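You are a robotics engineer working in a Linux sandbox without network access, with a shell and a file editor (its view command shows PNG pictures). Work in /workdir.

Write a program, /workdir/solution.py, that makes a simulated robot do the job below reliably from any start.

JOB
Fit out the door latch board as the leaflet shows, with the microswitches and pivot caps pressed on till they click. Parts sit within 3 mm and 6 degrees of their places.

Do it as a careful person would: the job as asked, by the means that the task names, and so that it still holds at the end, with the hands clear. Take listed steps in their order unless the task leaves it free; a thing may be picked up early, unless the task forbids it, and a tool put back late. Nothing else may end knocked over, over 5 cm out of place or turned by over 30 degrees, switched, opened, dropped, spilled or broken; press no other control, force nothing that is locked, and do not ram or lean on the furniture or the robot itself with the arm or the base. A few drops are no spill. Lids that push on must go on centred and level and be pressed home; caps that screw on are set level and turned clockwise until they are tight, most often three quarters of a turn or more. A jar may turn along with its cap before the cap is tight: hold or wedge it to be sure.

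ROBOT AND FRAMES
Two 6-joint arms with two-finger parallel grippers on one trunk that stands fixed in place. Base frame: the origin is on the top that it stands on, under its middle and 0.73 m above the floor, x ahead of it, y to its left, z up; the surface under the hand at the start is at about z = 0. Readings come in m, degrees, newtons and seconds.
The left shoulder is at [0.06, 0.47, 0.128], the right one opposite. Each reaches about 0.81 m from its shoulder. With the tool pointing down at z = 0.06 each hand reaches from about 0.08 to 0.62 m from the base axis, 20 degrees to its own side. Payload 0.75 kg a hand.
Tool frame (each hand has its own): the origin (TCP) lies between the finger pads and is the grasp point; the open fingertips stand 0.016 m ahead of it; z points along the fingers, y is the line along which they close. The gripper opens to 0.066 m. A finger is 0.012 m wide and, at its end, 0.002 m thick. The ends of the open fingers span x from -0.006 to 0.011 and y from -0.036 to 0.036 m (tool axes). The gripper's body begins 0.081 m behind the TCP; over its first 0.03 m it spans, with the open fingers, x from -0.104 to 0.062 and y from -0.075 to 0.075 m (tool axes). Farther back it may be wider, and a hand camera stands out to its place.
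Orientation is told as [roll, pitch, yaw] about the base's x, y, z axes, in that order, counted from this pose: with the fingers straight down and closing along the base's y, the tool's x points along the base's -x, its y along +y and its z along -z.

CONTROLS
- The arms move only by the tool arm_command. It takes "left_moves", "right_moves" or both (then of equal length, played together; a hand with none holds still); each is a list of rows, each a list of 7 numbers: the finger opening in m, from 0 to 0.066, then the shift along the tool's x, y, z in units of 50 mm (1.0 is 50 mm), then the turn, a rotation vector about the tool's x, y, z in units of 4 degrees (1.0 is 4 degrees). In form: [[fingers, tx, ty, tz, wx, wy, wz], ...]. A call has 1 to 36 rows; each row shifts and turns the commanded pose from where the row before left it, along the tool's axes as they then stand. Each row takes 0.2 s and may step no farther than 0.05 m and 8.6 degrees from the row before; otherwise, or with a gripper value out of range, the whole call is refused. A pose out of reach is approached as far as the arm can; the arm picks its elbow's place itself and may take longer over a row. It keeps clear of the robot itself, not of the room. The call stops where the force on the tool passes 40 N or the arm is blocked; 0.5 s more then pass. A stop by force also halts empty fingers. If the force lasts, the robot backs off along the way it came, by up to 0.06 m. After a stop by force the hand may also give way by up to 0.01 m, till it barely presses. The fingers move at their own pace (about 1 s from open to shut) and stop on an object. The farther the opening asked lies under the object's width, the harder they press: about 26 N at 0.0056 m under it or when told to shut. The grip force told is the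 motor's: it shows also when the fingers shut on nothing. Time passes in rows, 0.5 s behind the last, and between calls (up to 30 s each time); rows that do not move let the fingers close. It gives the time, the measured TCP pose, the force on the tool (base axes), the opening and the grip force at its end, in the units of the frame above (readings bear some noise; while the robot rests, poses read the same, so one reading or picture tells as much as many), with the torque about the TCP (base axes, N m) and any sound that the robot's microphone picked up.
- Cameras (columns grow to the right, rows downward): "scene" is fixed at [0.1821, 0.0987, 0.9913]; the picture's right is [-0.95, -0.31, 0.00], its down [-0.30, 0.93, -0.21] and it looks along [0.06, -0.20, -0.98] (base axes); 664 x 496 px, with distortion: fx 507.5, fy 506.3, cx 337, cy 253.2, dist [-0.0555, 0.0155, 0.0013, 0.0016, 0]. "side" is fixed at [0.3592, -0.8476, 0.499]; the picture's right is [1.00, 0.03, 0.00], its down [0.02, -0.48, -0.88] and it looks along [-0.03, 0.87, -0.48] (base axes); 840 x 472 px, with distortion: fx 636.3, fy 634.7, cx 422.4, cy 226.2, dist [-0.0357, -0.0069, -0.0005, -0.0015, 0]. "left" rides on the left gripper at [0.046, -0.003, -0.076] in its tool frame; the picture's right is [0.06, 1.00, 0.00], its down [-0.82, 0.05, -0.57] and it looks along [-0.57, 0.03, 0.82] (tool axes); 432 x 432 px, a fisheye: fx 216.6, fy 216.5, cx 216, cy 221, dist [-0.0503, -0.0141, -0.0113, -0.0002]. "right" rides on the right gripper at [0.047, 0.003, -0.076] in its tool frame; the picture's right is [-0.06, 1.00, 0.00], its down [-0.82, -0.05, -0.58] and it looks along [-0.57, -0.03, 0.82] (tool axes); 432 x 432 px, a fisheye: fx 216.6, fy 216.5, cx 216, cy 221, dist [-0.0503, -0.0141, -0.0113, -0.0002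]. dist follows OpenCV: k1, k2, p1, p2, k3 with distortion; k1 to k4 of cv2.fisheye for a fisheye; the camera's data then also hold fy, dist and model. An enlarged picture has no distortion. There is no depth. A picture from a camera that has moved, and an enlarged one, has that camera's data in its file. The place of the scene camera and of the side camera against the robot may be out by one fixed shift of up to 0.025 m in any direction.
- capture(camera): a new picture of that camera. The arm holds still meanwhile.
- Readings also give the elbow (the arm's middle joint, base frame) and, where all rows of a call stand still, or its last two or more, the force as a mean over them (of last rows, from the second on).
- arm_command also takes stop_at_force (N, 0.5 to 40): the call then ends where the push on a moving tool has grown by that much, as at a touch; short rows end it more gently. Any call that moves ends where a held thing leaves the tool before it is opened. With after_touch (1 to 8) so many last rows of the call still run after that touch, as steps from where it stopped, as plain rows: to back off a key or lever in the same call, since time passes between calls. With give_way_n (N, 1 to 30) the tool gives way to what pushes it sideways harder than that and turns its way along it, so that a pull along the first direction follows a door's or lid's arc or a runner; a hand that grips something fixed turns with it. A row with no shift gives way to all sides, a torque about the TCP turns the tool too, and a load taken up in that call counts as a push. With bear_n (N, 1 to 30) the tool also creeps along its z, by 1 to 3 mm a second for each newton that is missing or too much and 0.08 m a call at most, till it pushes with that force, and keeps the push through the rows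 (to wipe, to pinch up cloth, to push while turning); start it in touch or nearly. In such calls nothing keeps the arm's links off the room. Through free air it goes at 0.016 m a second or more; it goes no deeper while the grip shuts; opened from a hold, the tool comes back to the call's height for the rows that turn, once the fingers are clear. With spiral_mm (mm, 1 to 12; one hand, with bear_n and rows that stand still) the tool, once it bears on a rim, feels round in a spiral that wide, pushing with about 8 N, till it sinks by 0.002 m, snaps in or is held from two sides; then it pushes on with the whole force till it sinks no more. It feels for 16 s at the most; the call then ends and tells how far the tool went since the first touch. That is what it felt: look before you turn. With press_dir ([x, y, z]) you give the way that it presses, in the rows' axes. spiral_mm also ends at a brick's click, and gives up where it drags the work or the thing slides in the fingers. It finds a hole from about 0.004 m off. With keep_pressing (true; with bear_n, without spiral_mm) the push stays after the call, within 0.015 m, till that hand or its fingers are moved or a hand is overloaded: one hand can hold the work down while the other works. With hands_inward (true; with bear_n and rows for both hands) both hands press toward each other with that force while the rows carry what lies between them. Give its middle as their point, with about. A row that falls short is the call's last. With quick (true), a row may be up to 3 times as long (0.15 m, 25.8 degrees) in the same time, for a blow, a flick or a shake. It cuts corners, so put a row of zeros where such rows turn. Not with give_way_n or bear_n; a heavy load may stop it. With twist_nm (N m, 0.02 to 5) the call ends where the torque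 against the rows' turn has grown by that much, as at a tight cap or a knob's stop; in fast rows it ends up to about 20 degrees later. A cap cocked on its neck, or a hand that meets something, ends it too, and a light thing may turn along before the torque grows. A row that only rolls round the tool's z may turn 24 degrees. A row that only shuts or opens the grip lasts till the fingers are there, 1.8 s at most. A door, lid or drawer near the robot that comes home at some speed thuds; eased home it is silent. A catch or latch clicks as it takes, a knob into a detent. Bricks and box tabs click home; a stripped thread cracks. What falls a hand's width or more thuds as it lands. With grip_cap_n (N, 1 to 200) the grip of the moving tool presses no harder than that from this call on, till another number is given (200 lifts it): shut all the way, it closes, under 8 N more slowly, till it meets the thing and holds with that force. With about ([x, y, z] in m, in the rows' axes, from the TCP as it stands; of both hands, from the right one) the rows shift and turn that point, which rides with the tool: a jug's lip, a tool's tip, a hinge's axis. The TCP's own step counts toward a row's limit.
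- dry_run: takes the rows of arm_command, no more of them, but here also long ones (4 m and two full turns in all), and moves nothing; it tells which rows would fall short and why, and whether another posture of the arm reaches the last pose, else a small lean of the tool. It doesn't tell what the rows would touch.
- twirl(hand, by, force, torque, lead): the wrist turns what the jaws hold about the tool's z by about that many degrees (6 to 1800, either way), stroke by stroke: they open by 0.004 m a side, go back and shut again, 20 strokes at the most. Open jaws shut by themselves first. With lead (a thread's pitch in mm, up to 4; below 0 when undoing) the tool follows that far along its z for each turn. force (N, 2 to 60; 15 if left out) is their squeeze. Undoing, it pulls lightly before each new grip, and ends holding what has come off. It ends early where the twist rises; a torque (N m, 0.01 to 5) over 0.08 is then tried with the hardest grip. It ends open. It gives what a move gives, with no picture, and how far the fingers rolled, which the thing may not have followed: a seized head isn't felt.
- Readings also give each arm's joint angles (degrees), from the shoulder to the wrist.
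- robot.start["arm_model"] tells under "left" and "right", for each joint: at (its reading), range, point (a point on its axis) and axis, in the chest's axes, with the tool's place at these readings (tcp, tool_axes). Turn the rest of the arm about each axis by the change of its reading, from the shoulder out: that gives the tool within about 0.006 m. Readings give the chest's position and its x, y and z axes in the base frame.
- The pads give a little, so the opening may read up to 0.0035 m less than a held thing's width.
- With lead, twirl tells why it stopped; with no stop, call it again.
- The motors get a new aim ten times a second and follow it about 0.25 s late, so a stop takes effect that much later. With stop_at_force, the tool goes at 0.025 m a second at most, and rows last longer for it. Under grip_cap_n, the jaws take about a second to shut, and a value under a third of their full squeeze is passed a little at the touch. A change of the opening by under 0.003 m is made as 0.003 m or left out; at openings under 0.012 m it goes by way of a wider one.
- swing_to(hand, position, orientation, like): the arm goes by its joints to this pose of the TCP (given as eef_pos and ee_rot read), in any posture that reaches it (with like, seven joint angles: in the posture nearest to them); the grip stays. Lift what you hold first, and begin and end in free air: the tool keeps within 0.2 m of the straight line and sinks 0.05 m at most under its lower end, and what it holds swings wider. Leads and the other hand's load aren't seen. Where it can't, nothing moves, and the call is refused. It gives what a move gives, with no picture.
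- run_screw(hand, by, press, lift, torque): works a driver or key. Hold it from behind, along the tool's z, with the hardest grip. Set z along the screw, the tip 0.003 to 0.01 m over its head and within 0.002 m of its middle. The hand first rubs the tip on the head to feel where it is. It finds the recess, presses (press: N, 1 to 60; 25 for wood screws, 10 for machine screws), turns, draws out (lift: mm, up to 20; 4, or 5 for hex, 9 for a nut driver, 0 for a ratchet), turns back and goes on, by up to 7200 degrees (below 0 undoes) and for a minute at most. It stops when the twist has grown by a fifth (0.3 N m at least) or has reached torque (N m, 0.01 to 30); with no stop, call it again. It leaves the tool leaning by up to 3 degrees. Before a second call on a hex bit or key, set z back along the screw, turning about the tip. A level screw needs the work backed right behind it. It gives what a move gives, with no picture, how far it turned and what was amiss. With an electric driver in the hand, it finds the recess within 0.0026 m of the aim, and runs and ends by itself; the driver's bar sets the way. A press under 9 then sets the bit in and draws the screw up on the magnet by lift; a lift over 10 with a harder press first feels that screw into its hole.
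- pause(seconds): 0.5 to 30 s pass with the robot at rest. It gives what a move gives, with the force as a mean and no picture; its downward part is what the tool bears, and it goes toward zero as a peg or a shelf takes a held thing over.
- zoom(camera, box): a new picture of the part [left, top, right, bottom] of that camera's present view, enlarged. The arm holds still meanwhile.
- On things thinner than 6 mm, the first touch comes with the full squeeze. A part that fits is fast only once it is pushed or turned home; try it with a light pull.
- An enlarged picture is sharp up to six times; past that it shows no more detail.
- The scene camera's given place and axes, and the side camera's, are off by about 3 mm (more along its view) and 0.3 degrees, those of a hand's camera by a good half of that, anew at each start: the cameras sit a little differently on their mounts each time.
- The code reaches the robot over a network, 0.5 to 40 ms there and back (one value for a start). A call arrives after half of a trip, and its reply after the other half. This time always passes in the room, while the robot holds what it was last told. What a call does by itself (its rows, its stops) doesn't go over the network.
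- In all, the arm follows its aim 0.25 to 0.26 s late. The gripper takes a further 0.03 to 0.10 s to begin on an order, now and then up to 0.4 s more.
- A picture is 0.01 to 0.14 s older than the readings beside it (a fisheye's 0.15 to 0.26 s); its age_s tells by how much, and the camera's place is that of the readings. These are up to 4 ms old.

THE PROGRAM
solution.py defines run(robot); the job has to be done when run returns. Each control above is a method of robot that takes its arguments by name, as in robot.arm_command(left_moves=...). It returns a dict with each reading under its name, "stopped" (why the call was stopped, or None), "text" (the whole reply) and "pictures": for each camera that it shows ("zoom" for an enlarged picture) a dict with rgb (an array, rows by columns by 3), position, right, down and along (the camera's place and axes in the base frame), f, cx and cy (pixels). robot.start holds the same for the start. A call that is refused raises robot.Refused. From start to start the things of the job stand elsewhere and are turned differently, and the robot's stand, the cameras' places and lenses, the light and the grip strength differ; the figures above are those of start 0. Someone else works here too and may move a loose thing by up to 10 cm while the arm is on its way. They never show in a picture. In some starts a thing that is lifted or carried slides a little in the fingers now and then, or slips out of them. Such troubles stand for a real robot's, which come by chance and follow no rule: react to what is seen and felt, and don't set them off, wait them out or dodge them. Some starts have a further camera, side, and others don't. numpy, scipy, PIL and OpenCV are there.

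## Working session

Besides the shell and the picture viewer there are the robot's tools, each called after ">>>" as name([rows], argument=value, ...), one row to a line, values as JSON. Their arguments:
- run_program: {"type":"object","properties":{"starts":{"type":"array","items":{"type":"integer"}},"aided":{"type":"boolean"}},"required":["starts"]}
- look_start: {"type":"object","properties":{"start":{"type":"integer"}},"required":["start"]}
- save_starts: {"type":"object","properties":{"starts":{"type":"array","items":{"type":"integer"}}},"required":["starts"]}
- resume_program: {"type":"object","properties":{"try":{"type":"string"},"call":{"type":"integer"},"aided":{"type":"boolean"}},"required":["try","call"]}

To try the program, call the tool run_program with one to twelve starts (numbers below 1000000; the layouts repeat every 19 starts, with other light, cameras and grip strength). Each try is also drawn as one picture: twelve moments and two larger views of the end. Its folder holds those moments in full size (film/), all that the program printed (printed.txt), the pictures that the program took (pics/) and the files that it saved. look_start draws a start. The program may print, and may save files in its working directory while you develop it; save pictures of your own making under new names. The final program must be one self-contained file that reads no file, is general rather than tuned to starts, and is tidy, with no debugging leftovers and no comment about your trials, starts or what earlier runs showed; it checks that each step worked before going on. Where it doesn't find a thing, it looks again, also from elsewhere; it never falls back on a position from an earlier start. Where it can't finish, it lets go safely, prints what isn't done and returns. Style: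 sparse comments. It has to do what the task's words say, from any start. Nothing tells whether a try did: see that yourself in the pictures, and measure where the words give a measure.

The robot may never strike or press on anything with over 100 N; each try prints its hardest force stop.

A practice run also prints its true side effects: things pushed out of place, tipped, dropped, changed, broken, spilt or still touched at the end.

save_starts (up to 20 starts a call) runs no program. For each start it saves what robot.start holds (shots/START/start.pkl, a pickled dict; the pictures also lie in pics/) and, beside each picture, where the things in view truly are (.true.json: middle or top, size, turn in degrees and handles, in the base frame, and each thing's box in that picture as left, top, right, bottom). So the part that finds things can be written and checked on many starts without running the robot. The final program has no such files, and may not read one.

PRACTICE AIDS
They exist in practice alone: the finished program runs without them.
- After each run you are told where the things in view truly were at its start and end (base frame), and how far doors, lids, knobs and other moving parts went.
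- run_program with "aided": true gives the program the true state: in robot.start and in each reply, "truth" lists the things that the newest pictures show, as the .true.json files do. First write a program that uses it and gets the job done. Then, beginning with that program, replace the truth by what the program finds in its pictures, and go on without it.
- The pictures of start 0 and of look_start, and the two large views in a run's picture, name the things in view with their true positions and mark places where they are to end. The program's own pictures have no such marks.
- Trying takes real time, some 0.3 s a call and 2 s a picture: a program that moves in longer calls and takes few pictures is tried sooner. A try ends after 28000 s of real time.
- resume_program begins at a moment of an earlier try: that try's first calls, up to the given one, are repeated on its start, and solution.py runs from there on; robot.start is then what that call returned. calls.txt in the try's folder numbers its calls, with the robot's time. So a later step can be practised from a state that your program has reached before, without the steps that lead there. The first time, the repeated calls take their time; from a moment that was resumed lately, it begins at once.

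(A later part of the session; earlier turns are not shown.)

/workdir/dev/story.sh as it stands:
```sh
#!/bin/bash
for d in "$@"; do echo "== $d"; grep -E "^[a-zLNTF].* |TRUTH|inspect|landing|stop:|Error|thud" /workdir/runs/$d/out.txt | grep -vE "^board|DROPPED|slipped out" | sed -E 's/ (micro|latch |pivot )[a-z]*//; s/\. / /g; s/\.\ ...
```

```bash
cd /workdir; sed -n 285,302p src/h_job.py; cat src/f_parts.py src/g_room.py
```

```text
            save(self, 'hover', arm=self.arms.index(arm), part=self.room.parts.index(part), B=board)  #DEV
            arm.clicked = False
            if self.thread(arm, part, H):
                if self.press(arm, H, 33 if part.clicks else 10) < (2.6 if part.clicks else 2) or arm.clicked:
                    part.place, part.threaded = self.room.board @ part.goal, True
                    return self.let_go(arm, part.opening, 24)
                arm.relax()
            self.rise(arm, H[2, 3] + part.entry + 12 - arm.hand()[2, 3])
        raise Setback('it does not go on')

    def sight_seated(self, arm, part):
        """The board's pose, and the shift and turn of the part from its place on it (None if it isn't there)."""
        arm.wait(0.5)
        T = inv(arm.eye()) @ self.room.board @ part.goal
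        centre = apply(arm.mount @ T, part.shape.centre)
        board = self.sight_board(arm, centre, [(part.shape, T, 1.0)])
        T = inv(arm.eye()) @ board @ part.goal
        view = arm.look(centre, np.clip(230 * (part.shape.radius + 6) / norm(apply(T, part.shape.centre)), 40, 100))


# ---------------------------------------------------------------- parts

HUES = {'grey': (0.2, 0.15), 'red': (0.9, 0.05), 'blue': (0.05, 0.5), 'orange': (0.76, -0.36),
        'yellow': (0.32, -0.7), 'mat': (0, 0)}
TINTS = {'grey': (0.19, 0.14, 0.04), 'red': (0.72, 0.07, 0), 'blue': (0.07, 0.4, 0), 'orange': (0.48, -0.16, 0),
         'yellow': (0.2, -0.33, 0.06), 'black': (0.14, 0.06, -0.23)}


Grasp = collections.namedtuple('Grasp', 'hold middle line width opening')


class Part:
    """goal is its pose on the board, place its pose in the room, grip the fingertips' point on it.

    For a part that has fallen, pinches are the places (middle, line, width) to take it by, and rests
    the sides that may be up when it is laid down, by the quarter turns from there to upright.
    """

    def __init__(self, name, colour, shape, goal, nose=None):
        self.name, self.colour, self.shape, self.goal = name, colour, shape, goal
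        self.place, self.trail, self.failed_holds = None, [], []
        self.threaded = self.fitted = self.disturbed = False
        if shape is SWITCH:
            self.width, self.grip, self.height, self.entry = 18, (4, 0, 4), 11, PIN_TOP - PAD
            self.core = box(-6, 6, -5, 5, 3, 8)
            self.pinches = [((x, 0, 5.5), ACROSS, 18) for x in (6, 10)] + [((x, 0, 5.5), UP, 11) for x in (0, 8, -8)]
            self.rests = [[UP], [ALONG], [ACROSS, -ACROSS, -UP]]
        elif shape is CAP:
            self.width, self.grip, self.height, self.entry = 15, (0, 0, 4.5), 12, POST_TOP - PLATE - HUB
            self.core = box(-3.5, 3.5, -3.5, 3.5, 5, 9)
            self.pinches = [((0, 0, 5.5), line, 15) for line in ring(0, 0, 0, 1, 24)[:12]] + [((0, 0, 6), UP, 12)]
            self.rests = [[UP], list(ring(0, 0, 0, 1, 72)), [-UP]]
        else:
            self.width, self.grip, self.height, self.entry = 15, (0, 0, 5), HUB, POST_TOP - PLATE
            self.core = np.vstack([box(-22, -14, -1, 1, 3.5, 3.5), ring(0, 0, 9, 5.2, 6)])
            self.pinches = [((0, 0, 7), ACROSS, 15), ((-18, 0, 3.5), ACROSS, 8), ((nose, 14, 5), ALONG, 8), ((0, 0, 7), UP, HUB)]
            self.rests = [[UP], [ACROSS], [-UP]]
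        self.turns = range(0, 360, 30) if shape is CAP else (0, 180)
        self.opening, self.clicks = self.width + 14, shape in (SWITCH, CAP)

    def middle(self):
        return apply(self.place, self.shape.centre)

    def lies_flat(self):
        return tilt_of(self.place) < 1e-3

    def hold(self, turn, lean=(0, 0, 0), aside=0):
        """The hand's pose in the part's frame, with the open fingertips clear of the table."""
        H = pose(self.grip, rot(lean)) @ flat(0, 0, 0, turn) @ pose((-PAD_MIDDLE, aside, 0))
        return raised(H, max(1.5 - apply(H, finger_ends(self.opening))[:, 2].min(), 0))

    def grasp(self, hold):
        return Grasp(hold, self.grip, unit(hold[:3, 1] * (1, 1, 0)), self.width, self.opening)

    def grasps_as_fallen(self):
        """Ways to take it as it lies, the cheapest first; those that bring it nearer to upright are far cheaper."""
        up, ways = self.place[2, :3], []
        for (middle, line, width), sign, pitch in itertools.product(self.pinches, (1, -1), range(-52, 37, 4)):
            if abs(up @ line) > 0.75:
                continue
            z = unit(up - (up @ line) * line)
            frame = pose(middle, np.c_[np.cross(sign * line, z), sign * line, z] @ rot([0, pitch, 0]))
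            square = frame @ pose((-PAD_MIDDLE, 0, 0))
            if self.shape.distance(apply(square, finger_skin(width + 2))) < 0.5:
                continue
            turns_left, _ = self.landing(inv(square), width, (0, 6))
            for roll, ahead, (aside, play) in itertools.product((0, 12, -12, 24, -24), (0, 3, -3), ((0, 13), (4, 13), (-4, 13), (0, 7))):
                hold = frame @ pose(R=rot([roll, 0, 0])) @ pose((ahead - PAD_MIDDLE, aside, -1.5))
                cost = 20 * turns_left + tilt_of(self.place @ hold) / 20 + abs(roll) / 6 + (abs(ahead) + abs(aside) + 13 - play) / 3
                ways.append((cost + 8 / width, Grasp(hold, middle, sign * line, width, width + play)))
        return sorted(ways, key=lambda way: way[0])

    def shallowness(self, hold):
        """What speaks against a hold in which a finger bites too high."""
        middle = apply(inv(hold), self.grip)[1]
        bite = self.height - apply(hold, [(0, middle + side * self.width / 2, 0) for side in (1, -1)])[:, 2].max()
        return max(4 - bite, 0) ** 2

    def misgiving(self, hold):
        """What speaks against a hold that is like one that failed."""
        apart = [norm(apply(hold, (PAD_MIDDLE, 0, 20)) - apply(H, (PAD_MIDDLE, 0, 20))) + 16 * norm(np.cross(hold[:3, 1], H[:3, 1]))
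                 for H in self.failed_holds]
        return sum(8 * max(1 - d / 6, 0) for d in apart)

    def landing(self, held, gap, tilts=(0, 5, 10, 14)):
        """How near to upright the hand can lay it down: the quarter turns then left, and its pose over the origin."""
        lowest = np.vstack([apply(held, self.shape.vertices), finger_skin(round(gap))])
        for turns_left, sides in enumerate(self.rests + [[held[2, :3]]]):
            up = held[:3, :3] @ max(sides, key=lambda side: held[2, :3] @ side)
            for tilt in tilts:
                eased = rot(tilt * unit(np.cross(up, UP))) @ up
                floor = (lowest @ eased).min()
                if (HOUSING @ eased).min() - floor > HOUSING_GAP:
                    T = pose(R=swing(eased @ held[:3, :3], UP))
                    return turns_left, pose((*-apply(T, self.shape.centre)[:2], eased @ held[:3, 3] - floor)) @ T

    def looks_right(self, view, T):
        """Whether the picture has the part's colour where it would be; a cap is also darker than what is round it."""
        uv = view.project(apply(T, self.core))
        if not view.clear(uv).any():
            return False
        rgb = np.median(view.sample(uv[view.clear(uv)]), axis=0)
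        if self.shape is CAP:
            around = view.project(ring(*apply(T, self.shape.centre), 13))
            if rgb.mean() > 0.85 * np.percentile(view.sample(around).mean(1), 75):
                return False
        return min(HUES, key=lambda name: norm(view.hue(rgb) - HUES[name])) == self.colour


def parts_in_order():
    parts = [Part(f'{colour} microswitch', colour, SWITCH, seat) for colour, seat in SEATS.items()]
    parts += [Part(f'{colour} latch lever', colour, shape, flat(*post, PLATE), nose)
              for colour, shape, post, nose in zip(('orange', 'yellow'), (ORANGE, YELLOW), POSTS, NOSES)]
    return parts + [Part(f'{which} pivot cap', 'grey', CAP, flat(*post, PLATE + HUB))
                    for which, post in zip(('first', 'second'), POSTS)]


def blobs(plan, part):
    """Middles of the patches that stand out on all sides and have the part's colour, likeliest first."""
    size = part.shape.radius / plan.cell
    colour = np.dstack([plan.hue, 0.35 * plan.light, plan.mat | ~plan.seen]).astype(np.float32)
    colour = cv2.GaussianBlur(colour, (0, 0), min(size / 5, 4 / plan.cell))
    n, (h, w) = int(size + 7 / plan.cell), plan.seen.shape
    padded = np.pad(colour, ((n, n), (n, n), (0, 0)), 'edge')
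    around = np.array([padded[i:i + h, j:j + w] for i, j in np.rint(ring(n, n, 0, n, 24)[:, :2]).astype(int)])
    colour, tint = colour[..., :3], np.array(TINTS['black' if part.shape is CAP else part.colour])
    change = norm(around[..., :3] - colour, axis=3)
    stands_out = np.minimum(np.maximum(change[:12], change[12:]).min(0) / (norm(colour, axis=2) + 0.03), 1)
    likeness = np.exp(4 * (unit(colour) @ unit(tint) - 1) - np.log(norm(colour, axis=2) / norm(tint) + 1e-3) ** 2)
    score = (plan.seen * stands_out * likeness * (0.3 + 0.7 * around[..., 3].mean(0))).astype(np.float32)
    spread = cv2.GaussianBlur(score, (0, 0), size / 3)
    score = cv2.dilate(score, np.ones((n | 1, n | 1), np.uint8))
    peaks = np.argwhere((spread >= cv2.dilate(spread, np.ones((n | 1, n | 1), np.uint8))) & (score > 0.25))
    return plan.place(peaks[np.argsort(-(score + spread)[tuple(peaks.T)])])


def fit_lying(part, view, eye, guess, span, any_way=False, slack=1.0):
    """Fits a part that lies flat, near a guess, in a view from the camera pose eye."""
    centre = pose(part.shape.centre * (1, 1, 0))
    turns = [0] if part.shape is CAP else range(0, 360, 8) if any_way else (-6, 0, 6, 174, 180, 186)
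    starts = [inv(eye) @ guess @ centre @ flat(0, 0, 0, turn) @ inv(centre) for turn in turns]
    fits = []
    for _, T in search_shape(part.shape, view, starts, span * view.f[0] / norm(starts[0][:3, 3]), keep=4):
        ray = eye[:3, :3] @ T[:3, 3]
        level = inv(eye) @ flat(*(eye[:3, 3] + ray * (guess[2, 3] - eye[2, 3]) / ray[2]), yaw_of(eye @ T))
        spread = (8, 8, 1.5 * slack, 0.15 * slack, 0.15 * slack, 0.01 if part.shape is CAP else 8)
        fits.append(fit_shape(part.shape, [view], level, spread, (10, 7, 5, 3, 2)))
    return max(fits, key=lambda fit: fit.quality, default=Fit(starts[0]))


def fit_freely(part, view, starts, others, slack):
    """The fit from any of the starts that explains the most edges."""
    spread = slack * np.array([2, 2, 2, 3, 3, 0.01 if part.shape is CAP else 3])
    fits = [fit_shape(part.shape, [view], T, spread, (10, 7, 5, 5, 3, 2), others) for T in starts]
    fits = [fit for fit in fits if fit.count and part.looks_right(view, fit.T)]
    return max(fits, key=lambda fit: fit.count * (fit.quality - 0.4), default=Fit(np.eye(4)))


def fit_fallen(part, view, X, span, others):
    """Fits a part that may lie any way up, near the point X of the camera's frame."""
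    shape, centre = part.shape, pose(part.shape.centre)
    height = np.linspace(-0.99, 0.99, 130)
    sides = rot(np.outer(137.5 * np.arange(130), UP)) @ ALONG * np.sqrt(1 - height[:, None] ** 2) + np.outer(height, UP)
    if shape is CAP:
        sides = rot(np.outer(range(0, 181, 10), ACROSS)) @ UP
    found = []
    for side in sides:
        T = pose(X, swing(side, -X)) @ inv(centre)
        for score, T in search_shape(shape, view, spun(T, shape.centre, range(0, 360, 9)), span * view.f[0] / norm(X), keep=40):
            if part.looks_right(view, T):
                found.append((score * len(view.outline(shape, T)[0]) ** 0.3, T))
                break
    fit = fit_freely(part, view, [T for _, T in sorted(found, key=lambda r: -r[0])[:30]], others, 4)
    return fit_freely(part, view, [fit.T @ centre @ pose(R=rot(turn)) @ inv(centre) for turn in 180 * np.eye(4, 3)], others, 4)


# ---------------------------------------------------------------- the room, from the scene camera

class Room:
    """The board, the parts and what stands in the way. The table is at z = 0."""

    AREA = (-40, 760, -620, 620)

    def __init__(self, robot):
        self.robot, self.parts = robot, parts_in_order()
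        self.lens = View(robot.start['pictures']['scene'])
        self.eye = self.lens.T
        self.board = self.first_view = self.plan = self.tall = self.bulky = None

    def look(self, X=None, half=None):
        if X is None:
            return View(self.robot.capture(camera='scene')['pictures']['scene'], self.lens)
        corners = frame_round(self.lens, apply(inv(self.eye), X), half)
        return View(self.robot.zoom(camera='scene', box=corners)['pictures']['zoom'], self.lens)

    def find_board(self):
        whole = self.look()
        _, guess = board_guess(Plan(whole, self.eye, (0, 640, -480, 480), 4, 15))
        scale = self.lens.f[0] / norm(guess[:3, 3] - self.eye[:3, 3])
        views = [self.look(apply(guess, (x, 0, 15)), half * scale) for x, half in ((0, 220), (-70, 115), (70, 115))]
        border, T = mat_view(views[0]), inv(self.eye) @ guess
        T = search_shape(BOARD_TOP, border, spun(T, BOARD.centre, (-2, 0, 2)), 40)[0][1]
        T = fit_shape(BOARD_TOP, [border], T, (20, 20, 20, 0.3, 0.3, 2), (20, 12, 8, 5)).T
        fit = max((fit_shape(BOARD, views, T @ flat(0, 0, 0, turn), (20, 20, 20, 0.3, 0.3, 2)) for turn in (0, 180)),
                  key=lambda fit: fit.quality)
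        print('board', round(fit.quality, 2), twist(self.eye @ fit.T).round(1))  #DEV
        if fit.quality < 0.55:
            return False
        board = self.eye @ fit.T
        self.eye = pose((0, 0, -board[2, 3])) @ self.eye
        self.board = on_table(board)
        self.first_view, self.plan = whole, Plan(whole, self.eye, self.AREA, 4, 0)
        self.map_obstacles(self.plan)
        return True

    def map_obstacles(self, plan):
        """Where bulky things lie, and the distances to the tall ones at the far side, such as the leaflet."""
        bulky = cv2.morphologyEx((~plan.mat).astype(np.uint8), cv2.MORPH_OPEN, np.ones((7, 7), np.uint8))
        self.bulky = cv2.dilate(bulky, np.ones((5, 5), np.uint8)) > 0
        taken = (~plan.mat & ~plan.covered(self.board, 150, 62)) & ((plan.light > 0.2) | (plan.hue.mean(2) > 0.1) | ~plan.seen)
        taken = cv2.morphologyEx(taken.astype(np.uint8), cv2.MORPH_OPEN, np.ones((11, 11), np.uint8))
        taken[:int((self.board[0, 3] + 60 - self.AREA[0]) / plan.cell)] = 0
        _, labels = cv2.connectedComponents(taken)
        tall = np.isin(labels, [k for k in labels[-1] if k]).astype(np.uint8)
        self.tall = plan.cell * (cv2.distanceTransform(1 - tall, cv2.DIST_L2, 5) - cv2.distanceTransform(tall, cv2.DIST_L2, 5))

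    def cells(self, X):
        cells = np.rint((np.atleast_2d(X)[:, :2] - self.plan.origin) / self.plan.cell).astype(int)
        return tuple(np.clip(cells, 0, np.subtract(self.tall.shape, 1)).T)

    def headroom(self, arm, H):
        """How far the hand's body is from the leaflet, which leans away, and from the robot's own posts."""
        body = apply(H, np.vstack([HOUSING, *both_sides(finger(arm.opening, 60))]))
        leaflet = self.tall[self.cells(body - 0.45 * body[:, 2:] * ALONG)].min()
        body = body[:, :2] - arm.trim[:2]
        return min(leaflet, norm(body, axis=1).min() - 45, norm(body - arm.pivots[0, :2], axis=1).min() - 75)

    def may_lean(self, H):
        """Whether the body of a leaning hand stays clear of the table and what is on it."""
        low = apply(H, HOUSING)
        low = low[low[:, 2] < 56]
        if not len(low):
            return True
        return low[:, 2].min() > HOUSING_GAP - 1 and not self.bulky[self.cells(low)].any() and self.elbow_room(low) > 10

    def elbow_room(self, X, but=None):
        """How far points are from the board and from the parts."""
        gaps = [BOARD.distance(apply(inv(self.board), X))]
        for part in self.others(but):
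            if norm(X - part.middle(), axis=1).min() < 100:
                gaps.append(part.shape.distance(apply(inv(part.place), X)))
        return min(gaps)

    def others(self, part):
        return [other for other in self.parts if other is not part and other.place is not None]

    def is_free(self, spot, radius, but):
        """Whether a disc of the table was bare mat at the last look, and no part has come to it since."""
        rows, columns = self.cells(ring(*spot, radius, 24))
        patch = self.plan.mat[rows.min():rows.max(), columns.min():columns.max()]
        return patch.mean() > 0.9 and self.elbow_room(spot[None], but) > radius

    def find(self, part, look, eye, tries=8):
        """Looks the table over for a part, with a camera that stands at eye."""
        whole = look()

        def vacant(spot):
            beside = np.abs(apply(inv(self.board), (*spot, 0))[:2]) > (139, 51)
            apart = all(norm(spot - other.middle()[:2]) > 12 for other in self.others(part))
            return beside.any() and apart and self.tall[self.cells(spot)][0] > 0

        span, best = 8 + part.shape.radius / 2, (0.7 if part.shape is CAP else 0.55, None)
        for spot in [spot for spot in blobs(Plan(whole, eye, self.AREA, 2), part) if vacant(spot)][:tries]:
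            centre = np.array([*spot, 6])
            view = look(centre, np.clip(whole.f[0] * (part.shape.radius + span) / norm(centre - eye[:3, 3]), whole.w / 12, 130))
            fit = fit_lying(part, view, eye, flat(*spot) @ pose(-part.shape.centre * (1, 1, 0)), span, any_way=True, slack=2)
            place = eye @ fit.T
            print('   find', part.name, spot.round(), round(fit.quality, 2), part.looks_right(view, fit.T), (apply(place, part.shape.centre)[:2] - spot).round())  #DEV
            if fit.quality > best[0] and part.looks_right(view, fit.T) and vacant(apply(place, part.shape.centre)[:2]):
                best = (fit.quality, on_table(place))
                if fit.quality > 0.75:
                    break
        part.place = best[1]
        return part.place is not None

    def newcomers(self, part):
        """Middles of the patches that something unaccounted for has come to since the first look, biggest first."""
        view = self.look()
        for other in self.others(part):
            if other.disturbed:
                view.block(other.shape.solids, inv(self.eye) @ other.place, 3)
        now, before = (Plan(v, self.eye, self.AREA, 2, 14) for v in (view, self.first_view))
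        change = norm(np.dstack([now.hue - before.hue, (now.light - before.light) / 2]), axis=2) * (now.seen & ~now.mat)
        changed = cv2.GaussianBlur(change.astype(np.float32), (0, 0), 1.5) > 0.07
        _, _, patches, middles = cv2.connectedComponentsWithStats(changed.astype(np.uint8))
        sizes = patches[:, cv2.CC_STAT_AREA]
        return [now.place(middles[k, ::-1]) for k in np.argsort(-sizes) if 10 < sizes[k] < 900]
```

```bash
cd /workdir; cat dev/drop2.py; for s in 4011 4013 4015; do dev/story.sh 027_start$s | uniq -c | head -50; done
```

```text
import sys,contextlib; sys.path.insert(0,'/workdir/dev')
from devtools import *
def run(robot):
    r=Dropper(robot,seed=int(abs(robot.start['pictures']['scene']['position'][0])*1e6));job=Job(r);r.job=job
    fit=job.fit
    def fit2(part):
        r.armed=part if r.rng.random()<0.75 else None
        return fit(part)
    job.fit=fit2
    find=job.room.newcomers
    def newcomers(part):
        out=find(part);things=r.truth['things'] if isinstance(r.truth,dict) else r.truth
        for t in things:
            if t['name']==part.name.replace('first ','').replace('second ',''):
                print('   TRUTH',t['name'],apply(inv(job.room.board),1000*np.array(t['centre'])+np.r_[np.mean([a.trim[:2] for a in job.arms],0),0]).round(),'tilt',t['tilt'])
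        return out
    job.room.newcomers=newcomers
    import devtools,core
    def save2(job,tag,**extra):
        del job.fit,job.room.newcomers
        devtools.save(job,tag,**extra)
        job.fit=fit2;job.room.newcomers=newcomers
    core.save=save2
    with open('out.txt','w',buffering=1) as f, contextlib.redirect_stdout(f):
        try: job.run()
        finally: print('FITTED',sum(p.fitted for p in job.room.parts))
      1 == 027_start4011
      1 grey [-131 -204 6] tilt 0 left direct 0.0 lean 0 aside 0 pinch (4, 0, 4) 18 32
      1  TRUTH grey [-131 -80 6] tilt 180
      1  inspect [268 190] 0.94 424 tilt 179 [-132 -76 7] True
      1 grey [-132 -76 7] tilt 179 left relay 34.6 lean 33 aside 4 pinch (10, 0, 5.5) 18 31
      1 grey: it is not where it was
      1  TRUTH grey [-131 -80 6] tilt 180
      1  inspect [240 287] 0.91 423 tilt 180 [-227 -102 7] True
      1 grey [-227 -102 7] tilt 180 left relay 25.1 lean 27 aside 0 pinch (10, 0, 5.5) 18 31
      1  landing 1 tilt 95 hand 60 low -0.0
      1 grey [ -17 -127 22] tilt 94 left relay 20.5 lean 0 aside 0 pinch (6, 0, 5.5) 18 31
      1  landing 1 tilt 90 hand 4 low -0.0
      1 grey [ -20 -127 21] tilt 90 left relay 20.5 lean 0 aside 0 pinch (6, 0, 5.5) 18 31
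      1  landing 1 tilt 90 hand 0 low -0.0
      1 grey [ -20 -127 21] tilt 90 left relay 20.5 lean 0 aside 0 pinch (6, 0, 5.5) 18 31
      1  landing 1 tilt 90 hand 0 low -0.0
      1 grey [ -18 -126 21] tilt 90 left relay 20.5 lean 0 aside 0 pinch (6, 0, 5.5) 18 31
      1  landing 1 tilt 90 hand 0 low -0.0
      1 grey [ -19 -127 21] tilt 90 left relay 20.5 lean 0 aside 0 pinch (6, 0, 5.5) 18 31
      1  landing 1 tilt 90 hand 0 low -0.0
      1 grey [ -20 -126 21] tilt 90 left relay 20.4 lean 0 aside 0 pinch (6, 0, 5.5) 18 31
      1  landing 1 tilt 90 hand 0 low -0.0
      1 grey [ -19 -126 21] tilt 90 left relay 20.5 lean 0 aside 0 pinch (6, 0, 5.5) 18 31
      1  landing 1 tilt 90 hand 0 low -0.0
      1 grey [ -18 -127 21] tilt 90 left relay 20.5 lean 0 aside 0 pinch (6, 0, 5.5) 18 31
      1  landing 1 tilt 90 hand 0 low -0.0
      1 grey [ -19 -127 21] tilt 90 left relay 20.5 lean 0 aside 0 pinch (6, 0, 5.5) 18 31
      1  landing 1 tilt 90 hand 0 low -0.0
      1 grey [ -19 -127 21] tilt 90 left relay 20.4 lean 0 aside 0 pinch (6, 0, 5.5) 18 31
      1  landing 1 tilt 90 hand 1 low -0.0
      1 grey [ -20 -129 21] tilt 90 left relay 20.4 lean 0 aside 0 pinch (6, 0, 5.5) 18 31
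      1  landing 1 tilt 90 hand 0 low -0.0
      1 Not done: grey, red microswitch, blue microswitch, orange latch lever, yellow latch lever, first pivot cap, second pivot cap
      1 FITTED 0
      1 == 027_start4013
      1 grey [ -47 -208 5] tilt 0 right relay 12.0 lean 12 aside 0 pinch (4, 0, 4) 18 32
      1  landing 0 tilt 0 hand 2 low 0.0
      1 grey [ -42 -143 5] tilt 0 left direct 0.1 lean 0 aside 0 pinch (4, 0, 4) 18 32
      1  TRUTH grey [ -46 -143 6] tilt 0
      1  inspect [160 1] 0.84 426 tilt 0 [ -45 -142 6] True
      1 grey [ -45 -142 5] tilt 0 left direct 0.1 lean 0 aside 0 pinch (4, 0, 4) 18 32
      1 red [251 -29 5] tilt 0 right direct 0.0 lean 0 aside 0 pinch (4, 0, 4) 18 32
      1 blue [-121 97 5] tilt 0 left relay 4.0 lean 0 aside 0 pinch (4, 0, 4) 18 32
      1  TRUTH blue [-109 -18 27] tilt 90
      1  inspect [290 62] 0.94 434 tilt 90 [-108 -17 28] True
      1 blue [-108 -17 28] tilt 90 left relay 22.1 lean 24 aside 0 pinch (8, 0, 5.5) 11 24
      1  landing 1 tilt 90 hand 61 low -0.0
      1 blue [ -62 -104 20] tilt 90 left relay 6.3 lean 36 aside 0 pinch (10, 0, 5.5) 18 31
      1  landing 0 tilt 14 hand 54 low 0.0
      1 blue [ -25 -165 5] tilt 0 right direct 0.0 lean 0 aside 0 pinch (4, 0, 4) 18 32
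      1 orange [-41 109 7] tilt 0 left direct 0.8 lean 0 aside 0 pinch (0, 0, 5) 15 29
      1  stop: None | left hand out of reach, approached as far as the arm can: row 15 (row 15: joint 4, 6 at its end (1 is at the shoulde
      1 orange: the arm was stopped
      1 orange [-41 109 7] tilt 0 left direct 0.8 lean 0 aside 0 pinch (0, 0, 5) 15 29
      1  stop: None | left hand out of reach, approached as far as the arm can: row 15 (row 15: joint 4, 6 at its end (1 is at the shoulde
      1 orange: the arm was stopped
      1  TRUTH orange [-42 107 7] tilt 0
      1  inspect [413 -1] 0.83 457 tilt 1 [-42 107 7] True
      1 orange [-42 107 7] tilt 0 left direct 0.6 lean 0 aside 0 pinch (0, 0, 5) 15 29
      1  stop: None | left hand out of reach, approached as far as the arm can: row 6 (row 6: joint 4, 6 at its end (1 is at the shoulder)
      1 orange: the arm was stopped
      1  TRUTH orange [-42 107 7] tilt 0
      1  inspect [412 0] 0.82 448 tilt 2 [-42 109 8] True
      1 orange [-41 108 7] tilt 0 left direct 0.7 lean 0 aside 0 pinch (0, 0, 5) 15 29
      1  stop: None | left hand out of reach, approached as far as the arm can: row 15 (row 15: joint 4, 6 at its end (1 is at the shoulde
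      1 orange: the arm was stopped
      1  TRUTH orange [-42 107 7] tilt 0
      1  stop: None | left hand out of reach, approached as far as the arm can: row 8 (row 8: joint 4, 6 at its end (1 is at the shoulder)
      1 orange: the arm was stopped
      1  TRUTH orange [-42 107 7] tilt 0
      1  stop: None | left hand out of reach, approached as far as the arm can: row 19 (row 19: joint 4, 6 at its end (1 is at the shoulde
      1 orange: the arm was stopped
      1  TRUTH orange [-42 107 7] tilt 0
      1  inspect [413 -0] 0.81 449 tilt 2 [-42 108 8] True
      1 orange [-42 108 7] tilt 0 left direct 0.7 lean 0 aside 0 pinch (0, 0, 5) 15 29
      1  stop: None | left hand out of reach, approached as far as the arm can: row 15 (row 15: joint 4, 6 at its end (1 is at the shoulde
      1 orange: the arm was stopped
      1  TRUTH orange [-42 107 7] tilt 0
      1  stop: None | left hand out of reach, approached as far as the arm can: row 8 (row 8: joint 4, 6 at its end (1 is at the shoulder)
      1 orange: the arm was stopped
      1  TRUTH orange [-42 107 7] tilt 0
      1  stop: None | left hand out of reach, approached as far as the arm can: row 11 (row 11: joint 4, 6 at its end (1 is at the shoulde
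      1 orange: the arm was stopped
      1  TRUTH orange [-42 107 7] tilt 0
      1 == 027_start4015
      1 grey [-160 -114 6] tilt 0 left direct 0.0 lean 0 aside 0 pinch (4, 0, 4) 18 32
      1  TRUTH grey [-93 -79 11] tilt 90
      1  inspect [264 62] 0.88 412 tilt 90 [-96 -75 13] True
      1 grey [-96 -75 13] tilt 90 left relay 21.9 lean 24 aside 0 pinch (8, 0, 5.5) 11 24
      1  landing 1 tilt 90 hand 60 low 0.0
      1 grey [-194 0 22] tilt 90 left relay 7.2 lean 50 aside 0 pinch (10, 0, 5.5) 18 31
      1 grey: it is not where it was
      1  TRUTH grey [-193 -4 20] tilt 90
      1  inspect [345 162] 0.7 424 tilt 90 [-197 -1 21] True
      1  inspect [340 159] 0.72 440 tilt 90 [-197 -1 21] True
      1  inspect [330 54] 0.66 224 tilt 78 [-77 -32 17] True
      1 grey: it is not found
      1  TRUTH grey [-193 -4 20] tilt 90
      1  inspect [345 162] 0.76 422 tilt 91 [-197 -1 20] True
      1  inspect [340 159] 0.75 437 tilt 90 [-197 2 21] True
      1  inspect [330 54] 0.52 420 tilt 124 [-106 -22 51] True
      1 grey [-197 -1 20] tilt 91 left relay 9.7 lean 52 aside 0 pinch (10, 0, 5.5) 18 31
      1 grey: it is not where it was
      1  stop: None | left hand out of reach, approached as far as the arm can: row 7 (row 7: joint 4 at its end (1 is at the shoulder); s
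      1 grey: the arm was stopped
      1  stop: None | left hand out of reach, approached as far as the arm can: row 4 (row 4: joint 4, 6 at its end (1 is at the shoulder)
      1 grey: the arm was stopped
      1  stop: None | left hand out of reach, approached as far as the arm can: row 2 (row 2: joint 6 at its end (1 is at the shoulder); s
      1 grey: the arm was stopped
      1  stop: None | left hand out of reach, approached as far as the arm can: row 2 (row 2: joint 6 at its end (1 is at the shoulder); s
      1 grey: the arm was stopped
      1  stop: None | left hand out of reach, approached as far as the arm can: row 2 (row 2: joint 6 at its end (1 is at the shoulder); s
      1 grey: the arm was stopped
      1  stop: None | left hand out of reach, approached as far as the arm can: row 2 (row 2: joint 6 at its end (1 is at the shoulder); s
      1 grey: the arm was stopped
      1  stop: None | left hand out of reach, approached as far as the arm can: row 2 (row 2: joint 6 at its end (1 is at the shoulder); s
      1 grey: the arm was stopped
      1  stop: None | left hand out of reach, approached as far as the arm can: row 2 (row 2: joint 6 at its end (1 is at the shoulder); s
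      1 grey: the arm was stopped
      1  stop: None | left hand out of reach, approached as far as the arm can: row 2 (row 2: joint 6 at its end (1 is at the shoulder); s
      1 grey: the arm was stopped
      1  stop: None | left hand out of reach, approached as far as the arm can: row 2 (row 2: joint 6 at its end (1 is at the shoulder); s
      1 left hand: the arm was stopped
      1 Not done: grey, red microswitch, blue microswitch, orange latch lever, yellow latch lever, first pivot cap, second pivot cap
      1 FITTED 0
```

```bash
cd /workdir; cat src/e_arm.py
```

```text
# ---------------------------------------------------------------- arms

class Setback(Exception):
    """A step didn't work out."""


def frame_round(lens, X, half):
    """The box to enlarge round a point given in the camera's frame."""
    half = min(half, lens.w / 2) * np.array([1, lens.h / lens.w])
    middle = np.clip(lens.project(X)[0], half, (lens.w, lens.h) - half)
    return [int(round(v)) for v in np.r_[middle - half, middle + half]]


class Arm:
    """One arm. q holds its joint readings, aim the joints it is told, trim what the readings are out by."""

    JOINTS = [0, 1, 3, 4, 5, 6]
    TRIM_SPREAD = np.array([15, 15, 2, 1.3, 1.2, 1, 3, 2, 2, 1, 1, 1, 0.3, 0.3, 0.3])

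    def __init__(self, robot, side):
        self.robot, self.side = robot, side
        model, chest = robot.start['arm_model'][side], robot.start['chest position']
        self.zero, self.limits = (np.array(model[key])[self.JOINTS] for key in ('at', 'range'))
        self.axes = unit(np.array(model['axis'])[self.JOINTS])
        self.pivots = 1000 * (np.array(model['point'])[self.JOINTS] + chest)
        self.flange = pose(1000 * np.add(model['tcp'], chest),
                           Rotation.from_matrix(np.array(model['tool_axes']).T).as_matrix())
        self.trim, self.clicked = np.zeros(15), False
        self.load = self.held = self.grasp = None
        self.read(robot.start)
        self.aim, self.opening = self.q.copy(), 66.0
        self.lens = View(robot.start['pictures'][side])
        self.mount = inv(self.hand()) @ self.lens.T
        self.rest = flat(self.pivots[0, 0] + 140, 0.915 * self.pivots[0, 1], 235)

    def tool(self, q):
        """The tool's pose as it would read, and its Jacobian (per degree)."""
        T, axes, pivots = np.eye(4), [], []
        for R, axis, pivot in zip(rot(self.axes * (q - self.zero)[:, None]), self.axes, self.pivots):
            axes.append(T[:3, :3] @ axis)
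            pivots.append(apply(T, pivot))
            T = T @ pose(pivot - R @ pivot, R)
        T = T @ self.flange
        return T, np.vstack([np.radians(np.cross(axes, T[:3, 3] - pivots)).T, np.transpose(axes)])

    def hand(self, q=None, trim=None):
        q, trim = self.q if q is None else q, self.trim if trim is None else trim
        return pose(trim[:3]) @ self.tool(q + trim[3:9])[0] @ FINGERTIPS @ nudge(trim[9:])

    def eye(self):
        return self.hand() @ self.mount

    def solve(self, H, near=None):
        """Joint readings that put the hand at H, or None."""
        goal = pose(-self.trim[:3]) @ H @ inv(FINGERTIPS @ nudge(self.trim[9:]))
        q = np.array([45.0, 20, 80, 0, 80, 0]) if near is None else near + self.trim[3:9]
        for _ in range(40):
            T, J = self.tool(q)
            error = offset(T, goal)
            if np.abs(error).max() < 1e-3:
                q = wrap(q - self.trim[3:9])
                inside = (q > self.limits[:, 0] + 2).all() and (q < self.limits[:, 1] - 2).all()
                return q if inside and q[2] > 15 else None
            step = np.linalg.solve(J.T @ J + 1e-4 * np.eye(6), J.T @ error)
            q = q + step * min(1, 20 / np.abs(step[:5]).max())
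        return None

    def within_reach(self, H):
        """H, drawn in toward the shoulder as far as needed."""
        inward = unit((self.pivots[0] - H[:3, 3]) * (1, 1, 0))
        for by in range(0, 60, 3):
            q = self.solve(pose(by * inward) @ H)
            if q is not None and q[2] > 22:
                return pose(by * inward) @ H
        raise Setback('out of reach')

    def read(self, reply):
        reading = {key[len(self.side) + 1:]: value for key, value in reply.items() if key.startswith(self.side + '_')}
        R = Rotation.from_euler('xyz', reading['ee_rot'], degrees=True).as_matrix() @ FINGERTIPS[:3, :3]
        q = np.array(reading['joint angles'])[self.JOINTS]
        T, J = self.tool(q)
        weight = np.array([10, 10, 10, 25, 25, 25])
        error = offset(T, pose(1000 * np.array(reading['eef_pos']), R))
        self.q = q + np.linalg.lstsq(np.vstack([J * weight[:, None], 30 * np.eye(6)]),
                                     np.r_[error * weight, np.zeros(6)], rcond=None)[0]
        self.gap, self.force = 1000 * reading['finger_gap'], np.array(reading['ft_force'])
        self.reply = reply
        return self.listen(reply)

    def listen(self, reply):
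        sounds = [line for line in reply['text'].splitlines() if line.startswith('heard')]
        self.clicked |= any('snap' in line or 'click' in line for line in sounds)
        if sounds: print('   ', remarks(reply), reply.get('t'))  #DEV
        return reply

    def play(self, path, opening=None, **options):
        """Runs through joint aims, a row each. Tells whether it got to the end."""
        self.opening = self.opening if opening is None else opening
        for first in range(0, len(path), 36):
            aims = path[first:first + 36]
            poses = [self.tool(q)[0] for q in [self.aim] + aims]
            rows = [[self.opening / 1000] + (twist(inv(A) @ B) / (50, 50, 50, 4, 4, 4)).tolist()
                    for A, B in zip(poses, poses[1:])]
            reply = self.read(self.robot.arm_command(**{self.side + '_moves': rows}, **options))
            if reply['stopped'] or 'out of reach' in reply['text']:
                print('   stop:', reply['stopped'], '|', remarks(reply), reply['t'])  #DEV
                self.aim = self.q.copy()
                return False
            self.aim = aims[-1]
            LOG.append((self.side, self.aim, self.q, self.force, reply[self.side + '_ft_torque'], reply['t']))  #DEV
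        return True

    def run(self, path, opening=None):
        if path is None:
            raise Setback('out of reach')
        through = self.play(path + path[-1:], opening)
        if self.load and self.gap < 0.55 * self.grasp.width:
            raise Setback('it slipped out of the fingers')
        if not through:
            raise Setback('the arm was stopped')

    def grip(self, opening):
        self.play([self.aim] * 3, opening)

    def wait(self, seconds):
        return self.read(self.robot.pause(seconds=seconds))

    def line(self, A, B, qa, pace):
        """Joint steps along a straight line from A to B, or None."""
        qb = self.solve(B)
        if qb is None:
            return None
        turn = (qb - qa) @ self.tool(qa)[1][5]
        turn += wrap(yaw_of(B) - yaw_of(A) - turn)
        lean = twist(inv(flat(0, 0, 0, turn) @ A) @ B)[3:]
        n = int(np.ceil(max(norm(B[:3, 3] - A[:3, 3]) / pace, (abs(turn) + norm(lean)) / 7, 1)))
        path = [qa]
        for t in np.arange(1, n + 1) / n:
            q = self.solve(pose((1 - t) * A[:3, 3] + t * B[:3, 3], rot([0, 0, t * turn]) @ A[:3, :3] @ rot(t * lean)), path[-1])
            if q is None or np.abs(q - path[-1]).max() > 60:
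                return None
            path.append(q)
        return path[1:]

    def move(self, H, opening=None, pace=25):
        """Tells the hand straight to H; it comes to rest some mm off."""
        self.run(self.line(self.hand(self.aim), H, self.aim, pace), opening)

    def shift(self, H, pace=8, opening=None):
        """Moves the aim by as much as the hand is short of H."""
        path = self.line(self.hand(), H, self.q, pace)
        self.run(path and [q + self.aim - self.q for q in path], opening)

    def settle(self, H, across=1.5, height=1.5, angle=1.0, tries=6):
        """Works the soft joints up to H."""
        for _ in range(tries):
            miss = offset(self.hand(), H)
            if norm(miss[:2]) < across and abs(miss[2]) < height and np.abs(miss[3:]).max() < angle:
                return True
            self.shift(H)
        return False

    def relax(self):
        """Takes the push off what the hand touches."""
        q = self.solve(raised(self.hand(), 2), self.q)
        q = self.q if q is None else q
        self.play([self.aim + t * (q - self.aim) for t in (0.34, 0.67, 1)])

    def anchor(self):
        """Tells the arm its present aim outright, since stops leave it uncertain."""
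        T = self.tool(self.aim)[0]
        angles = Rotation.from_matrix(T[:3, :3] @ FINGERTIPS[:3, :3]).as_euler('xyz', degrees=True)
        self.read(self.robot.swing_to(hand=self.side, position=(T[:3, 3] / 1000).tolist(), orientation=angles.tolist(),
                                      like=np.insert(self.q, 2, 0).tolist()))

    def look(self, X=None, half=None):
        """A picture, whole or enlarged round a point of the hand's frame, with the fingers blocked out."""
        if X is None:
            view = View(self.listen(self.robot.capture(camera=self.side))['pictures'][self.side], self.lens)
        else:
            corners = frame_round(self.lens, apply(inv(self.mount), X), half)
            view = View(self.listen(self.robot.zoom(camera=self.side, box=corners))['pictures']['zoom'], self.lens)
        view.block(jaws(self.gap), inv(self.mount), 3 if X is None else 5)
        return view

    def look_about(self, X=None, half=None):
        """As look, with the point given in the room."""
        return self.look() if X is None else self.look(apply(inv(self.hand()), X), half)

    def find_fingers(self):
        """Places the camera against the open fingertips."""
        views = [self.look(), self.look((0, 0, 8), 95)]
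        shape, told = Shape(both_sides(finger(self.gap, 35)), spacing=0.7), inv(self.mount)
        spread = (5, 5, 5, 0.15, 0.15, 0.15)
        for view in views:
            view.blocked[:] = False
        fit = max((fit_shape(shape, views[:1], pose(d) @ told, spread, (14, 10, 7, 5, 3), prior=told)
                   for d in itertools.product((-3.5, 0, 3.5), (-3.5, 0, 3.5), (-6, 0, 6))), key=lambda fit: fit.quality)
        fit = fit_shape(shape, views, fit.T, spread, (5, 3, 2), prior=told)
        print('   fingers', round(fit.quality, 2), twist(inv(told) @ fit.T).round(1))  #DEV
        if fit.quality > 0.48:
            self.mount = inv(fit.T)
        return fit.quality > 0.48

    def learn(self, board, sightings):
        """Fits the trim to joint readings, each with the board's fit in the camera. Gives how badly each agrees."""
        poses, scales = [], []
        for _, fit in sightings:
            H, *near = (board @ inv(self.mount @ fit.T @ nudge(d)) for d in np.vstack([np.zeros(6), 0.01 * np.eye(6)]))
            J = np.array([offset(H, other) for other in near]).T / 0.01
            doubt = 4 * J @ np.linalg.inv(fit.information + 1e-3 * np.eye(6)) @ J.T + np.diag([0.35] * 3 + [0.12] * 3) ** 2
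            poses.append(H)
            scales.append(np.linalg.inv(np.linalg.cholesky(doubt)))

        def misses(trim):
            return np.array([S @ offset(self.hand(q, trim), H) for (q, _), H, S in zip(sightings, poses, scales)])

        self.trim = np.zeros(15)
        for tolerance in (1e3, 30, 10, 4, 2, 2, 2):
            now = misses(self.trim)
            weight = np.repeat(1 / np.sqrt(1 + (now ** 2).mean(1) / tolerance ** 2), 6)
            J = np.array([(misses(self.trim + d) - now).ravel() for d in 1e-3 * np.eye(15)]).T / 1e-3
            self.trim = self.trim - np.linalg.lstsq(np.vstack([J * weight[:, None], np.diag(1 / self.TRIM_SPREAD)]),
                                                    np.r_[now.ravel() * weight, self.trim / self.TRIM_SPREAD], rcond=None)[0]
        return np.sqrt((misses(self.trim) ** 2).mean(1))
```

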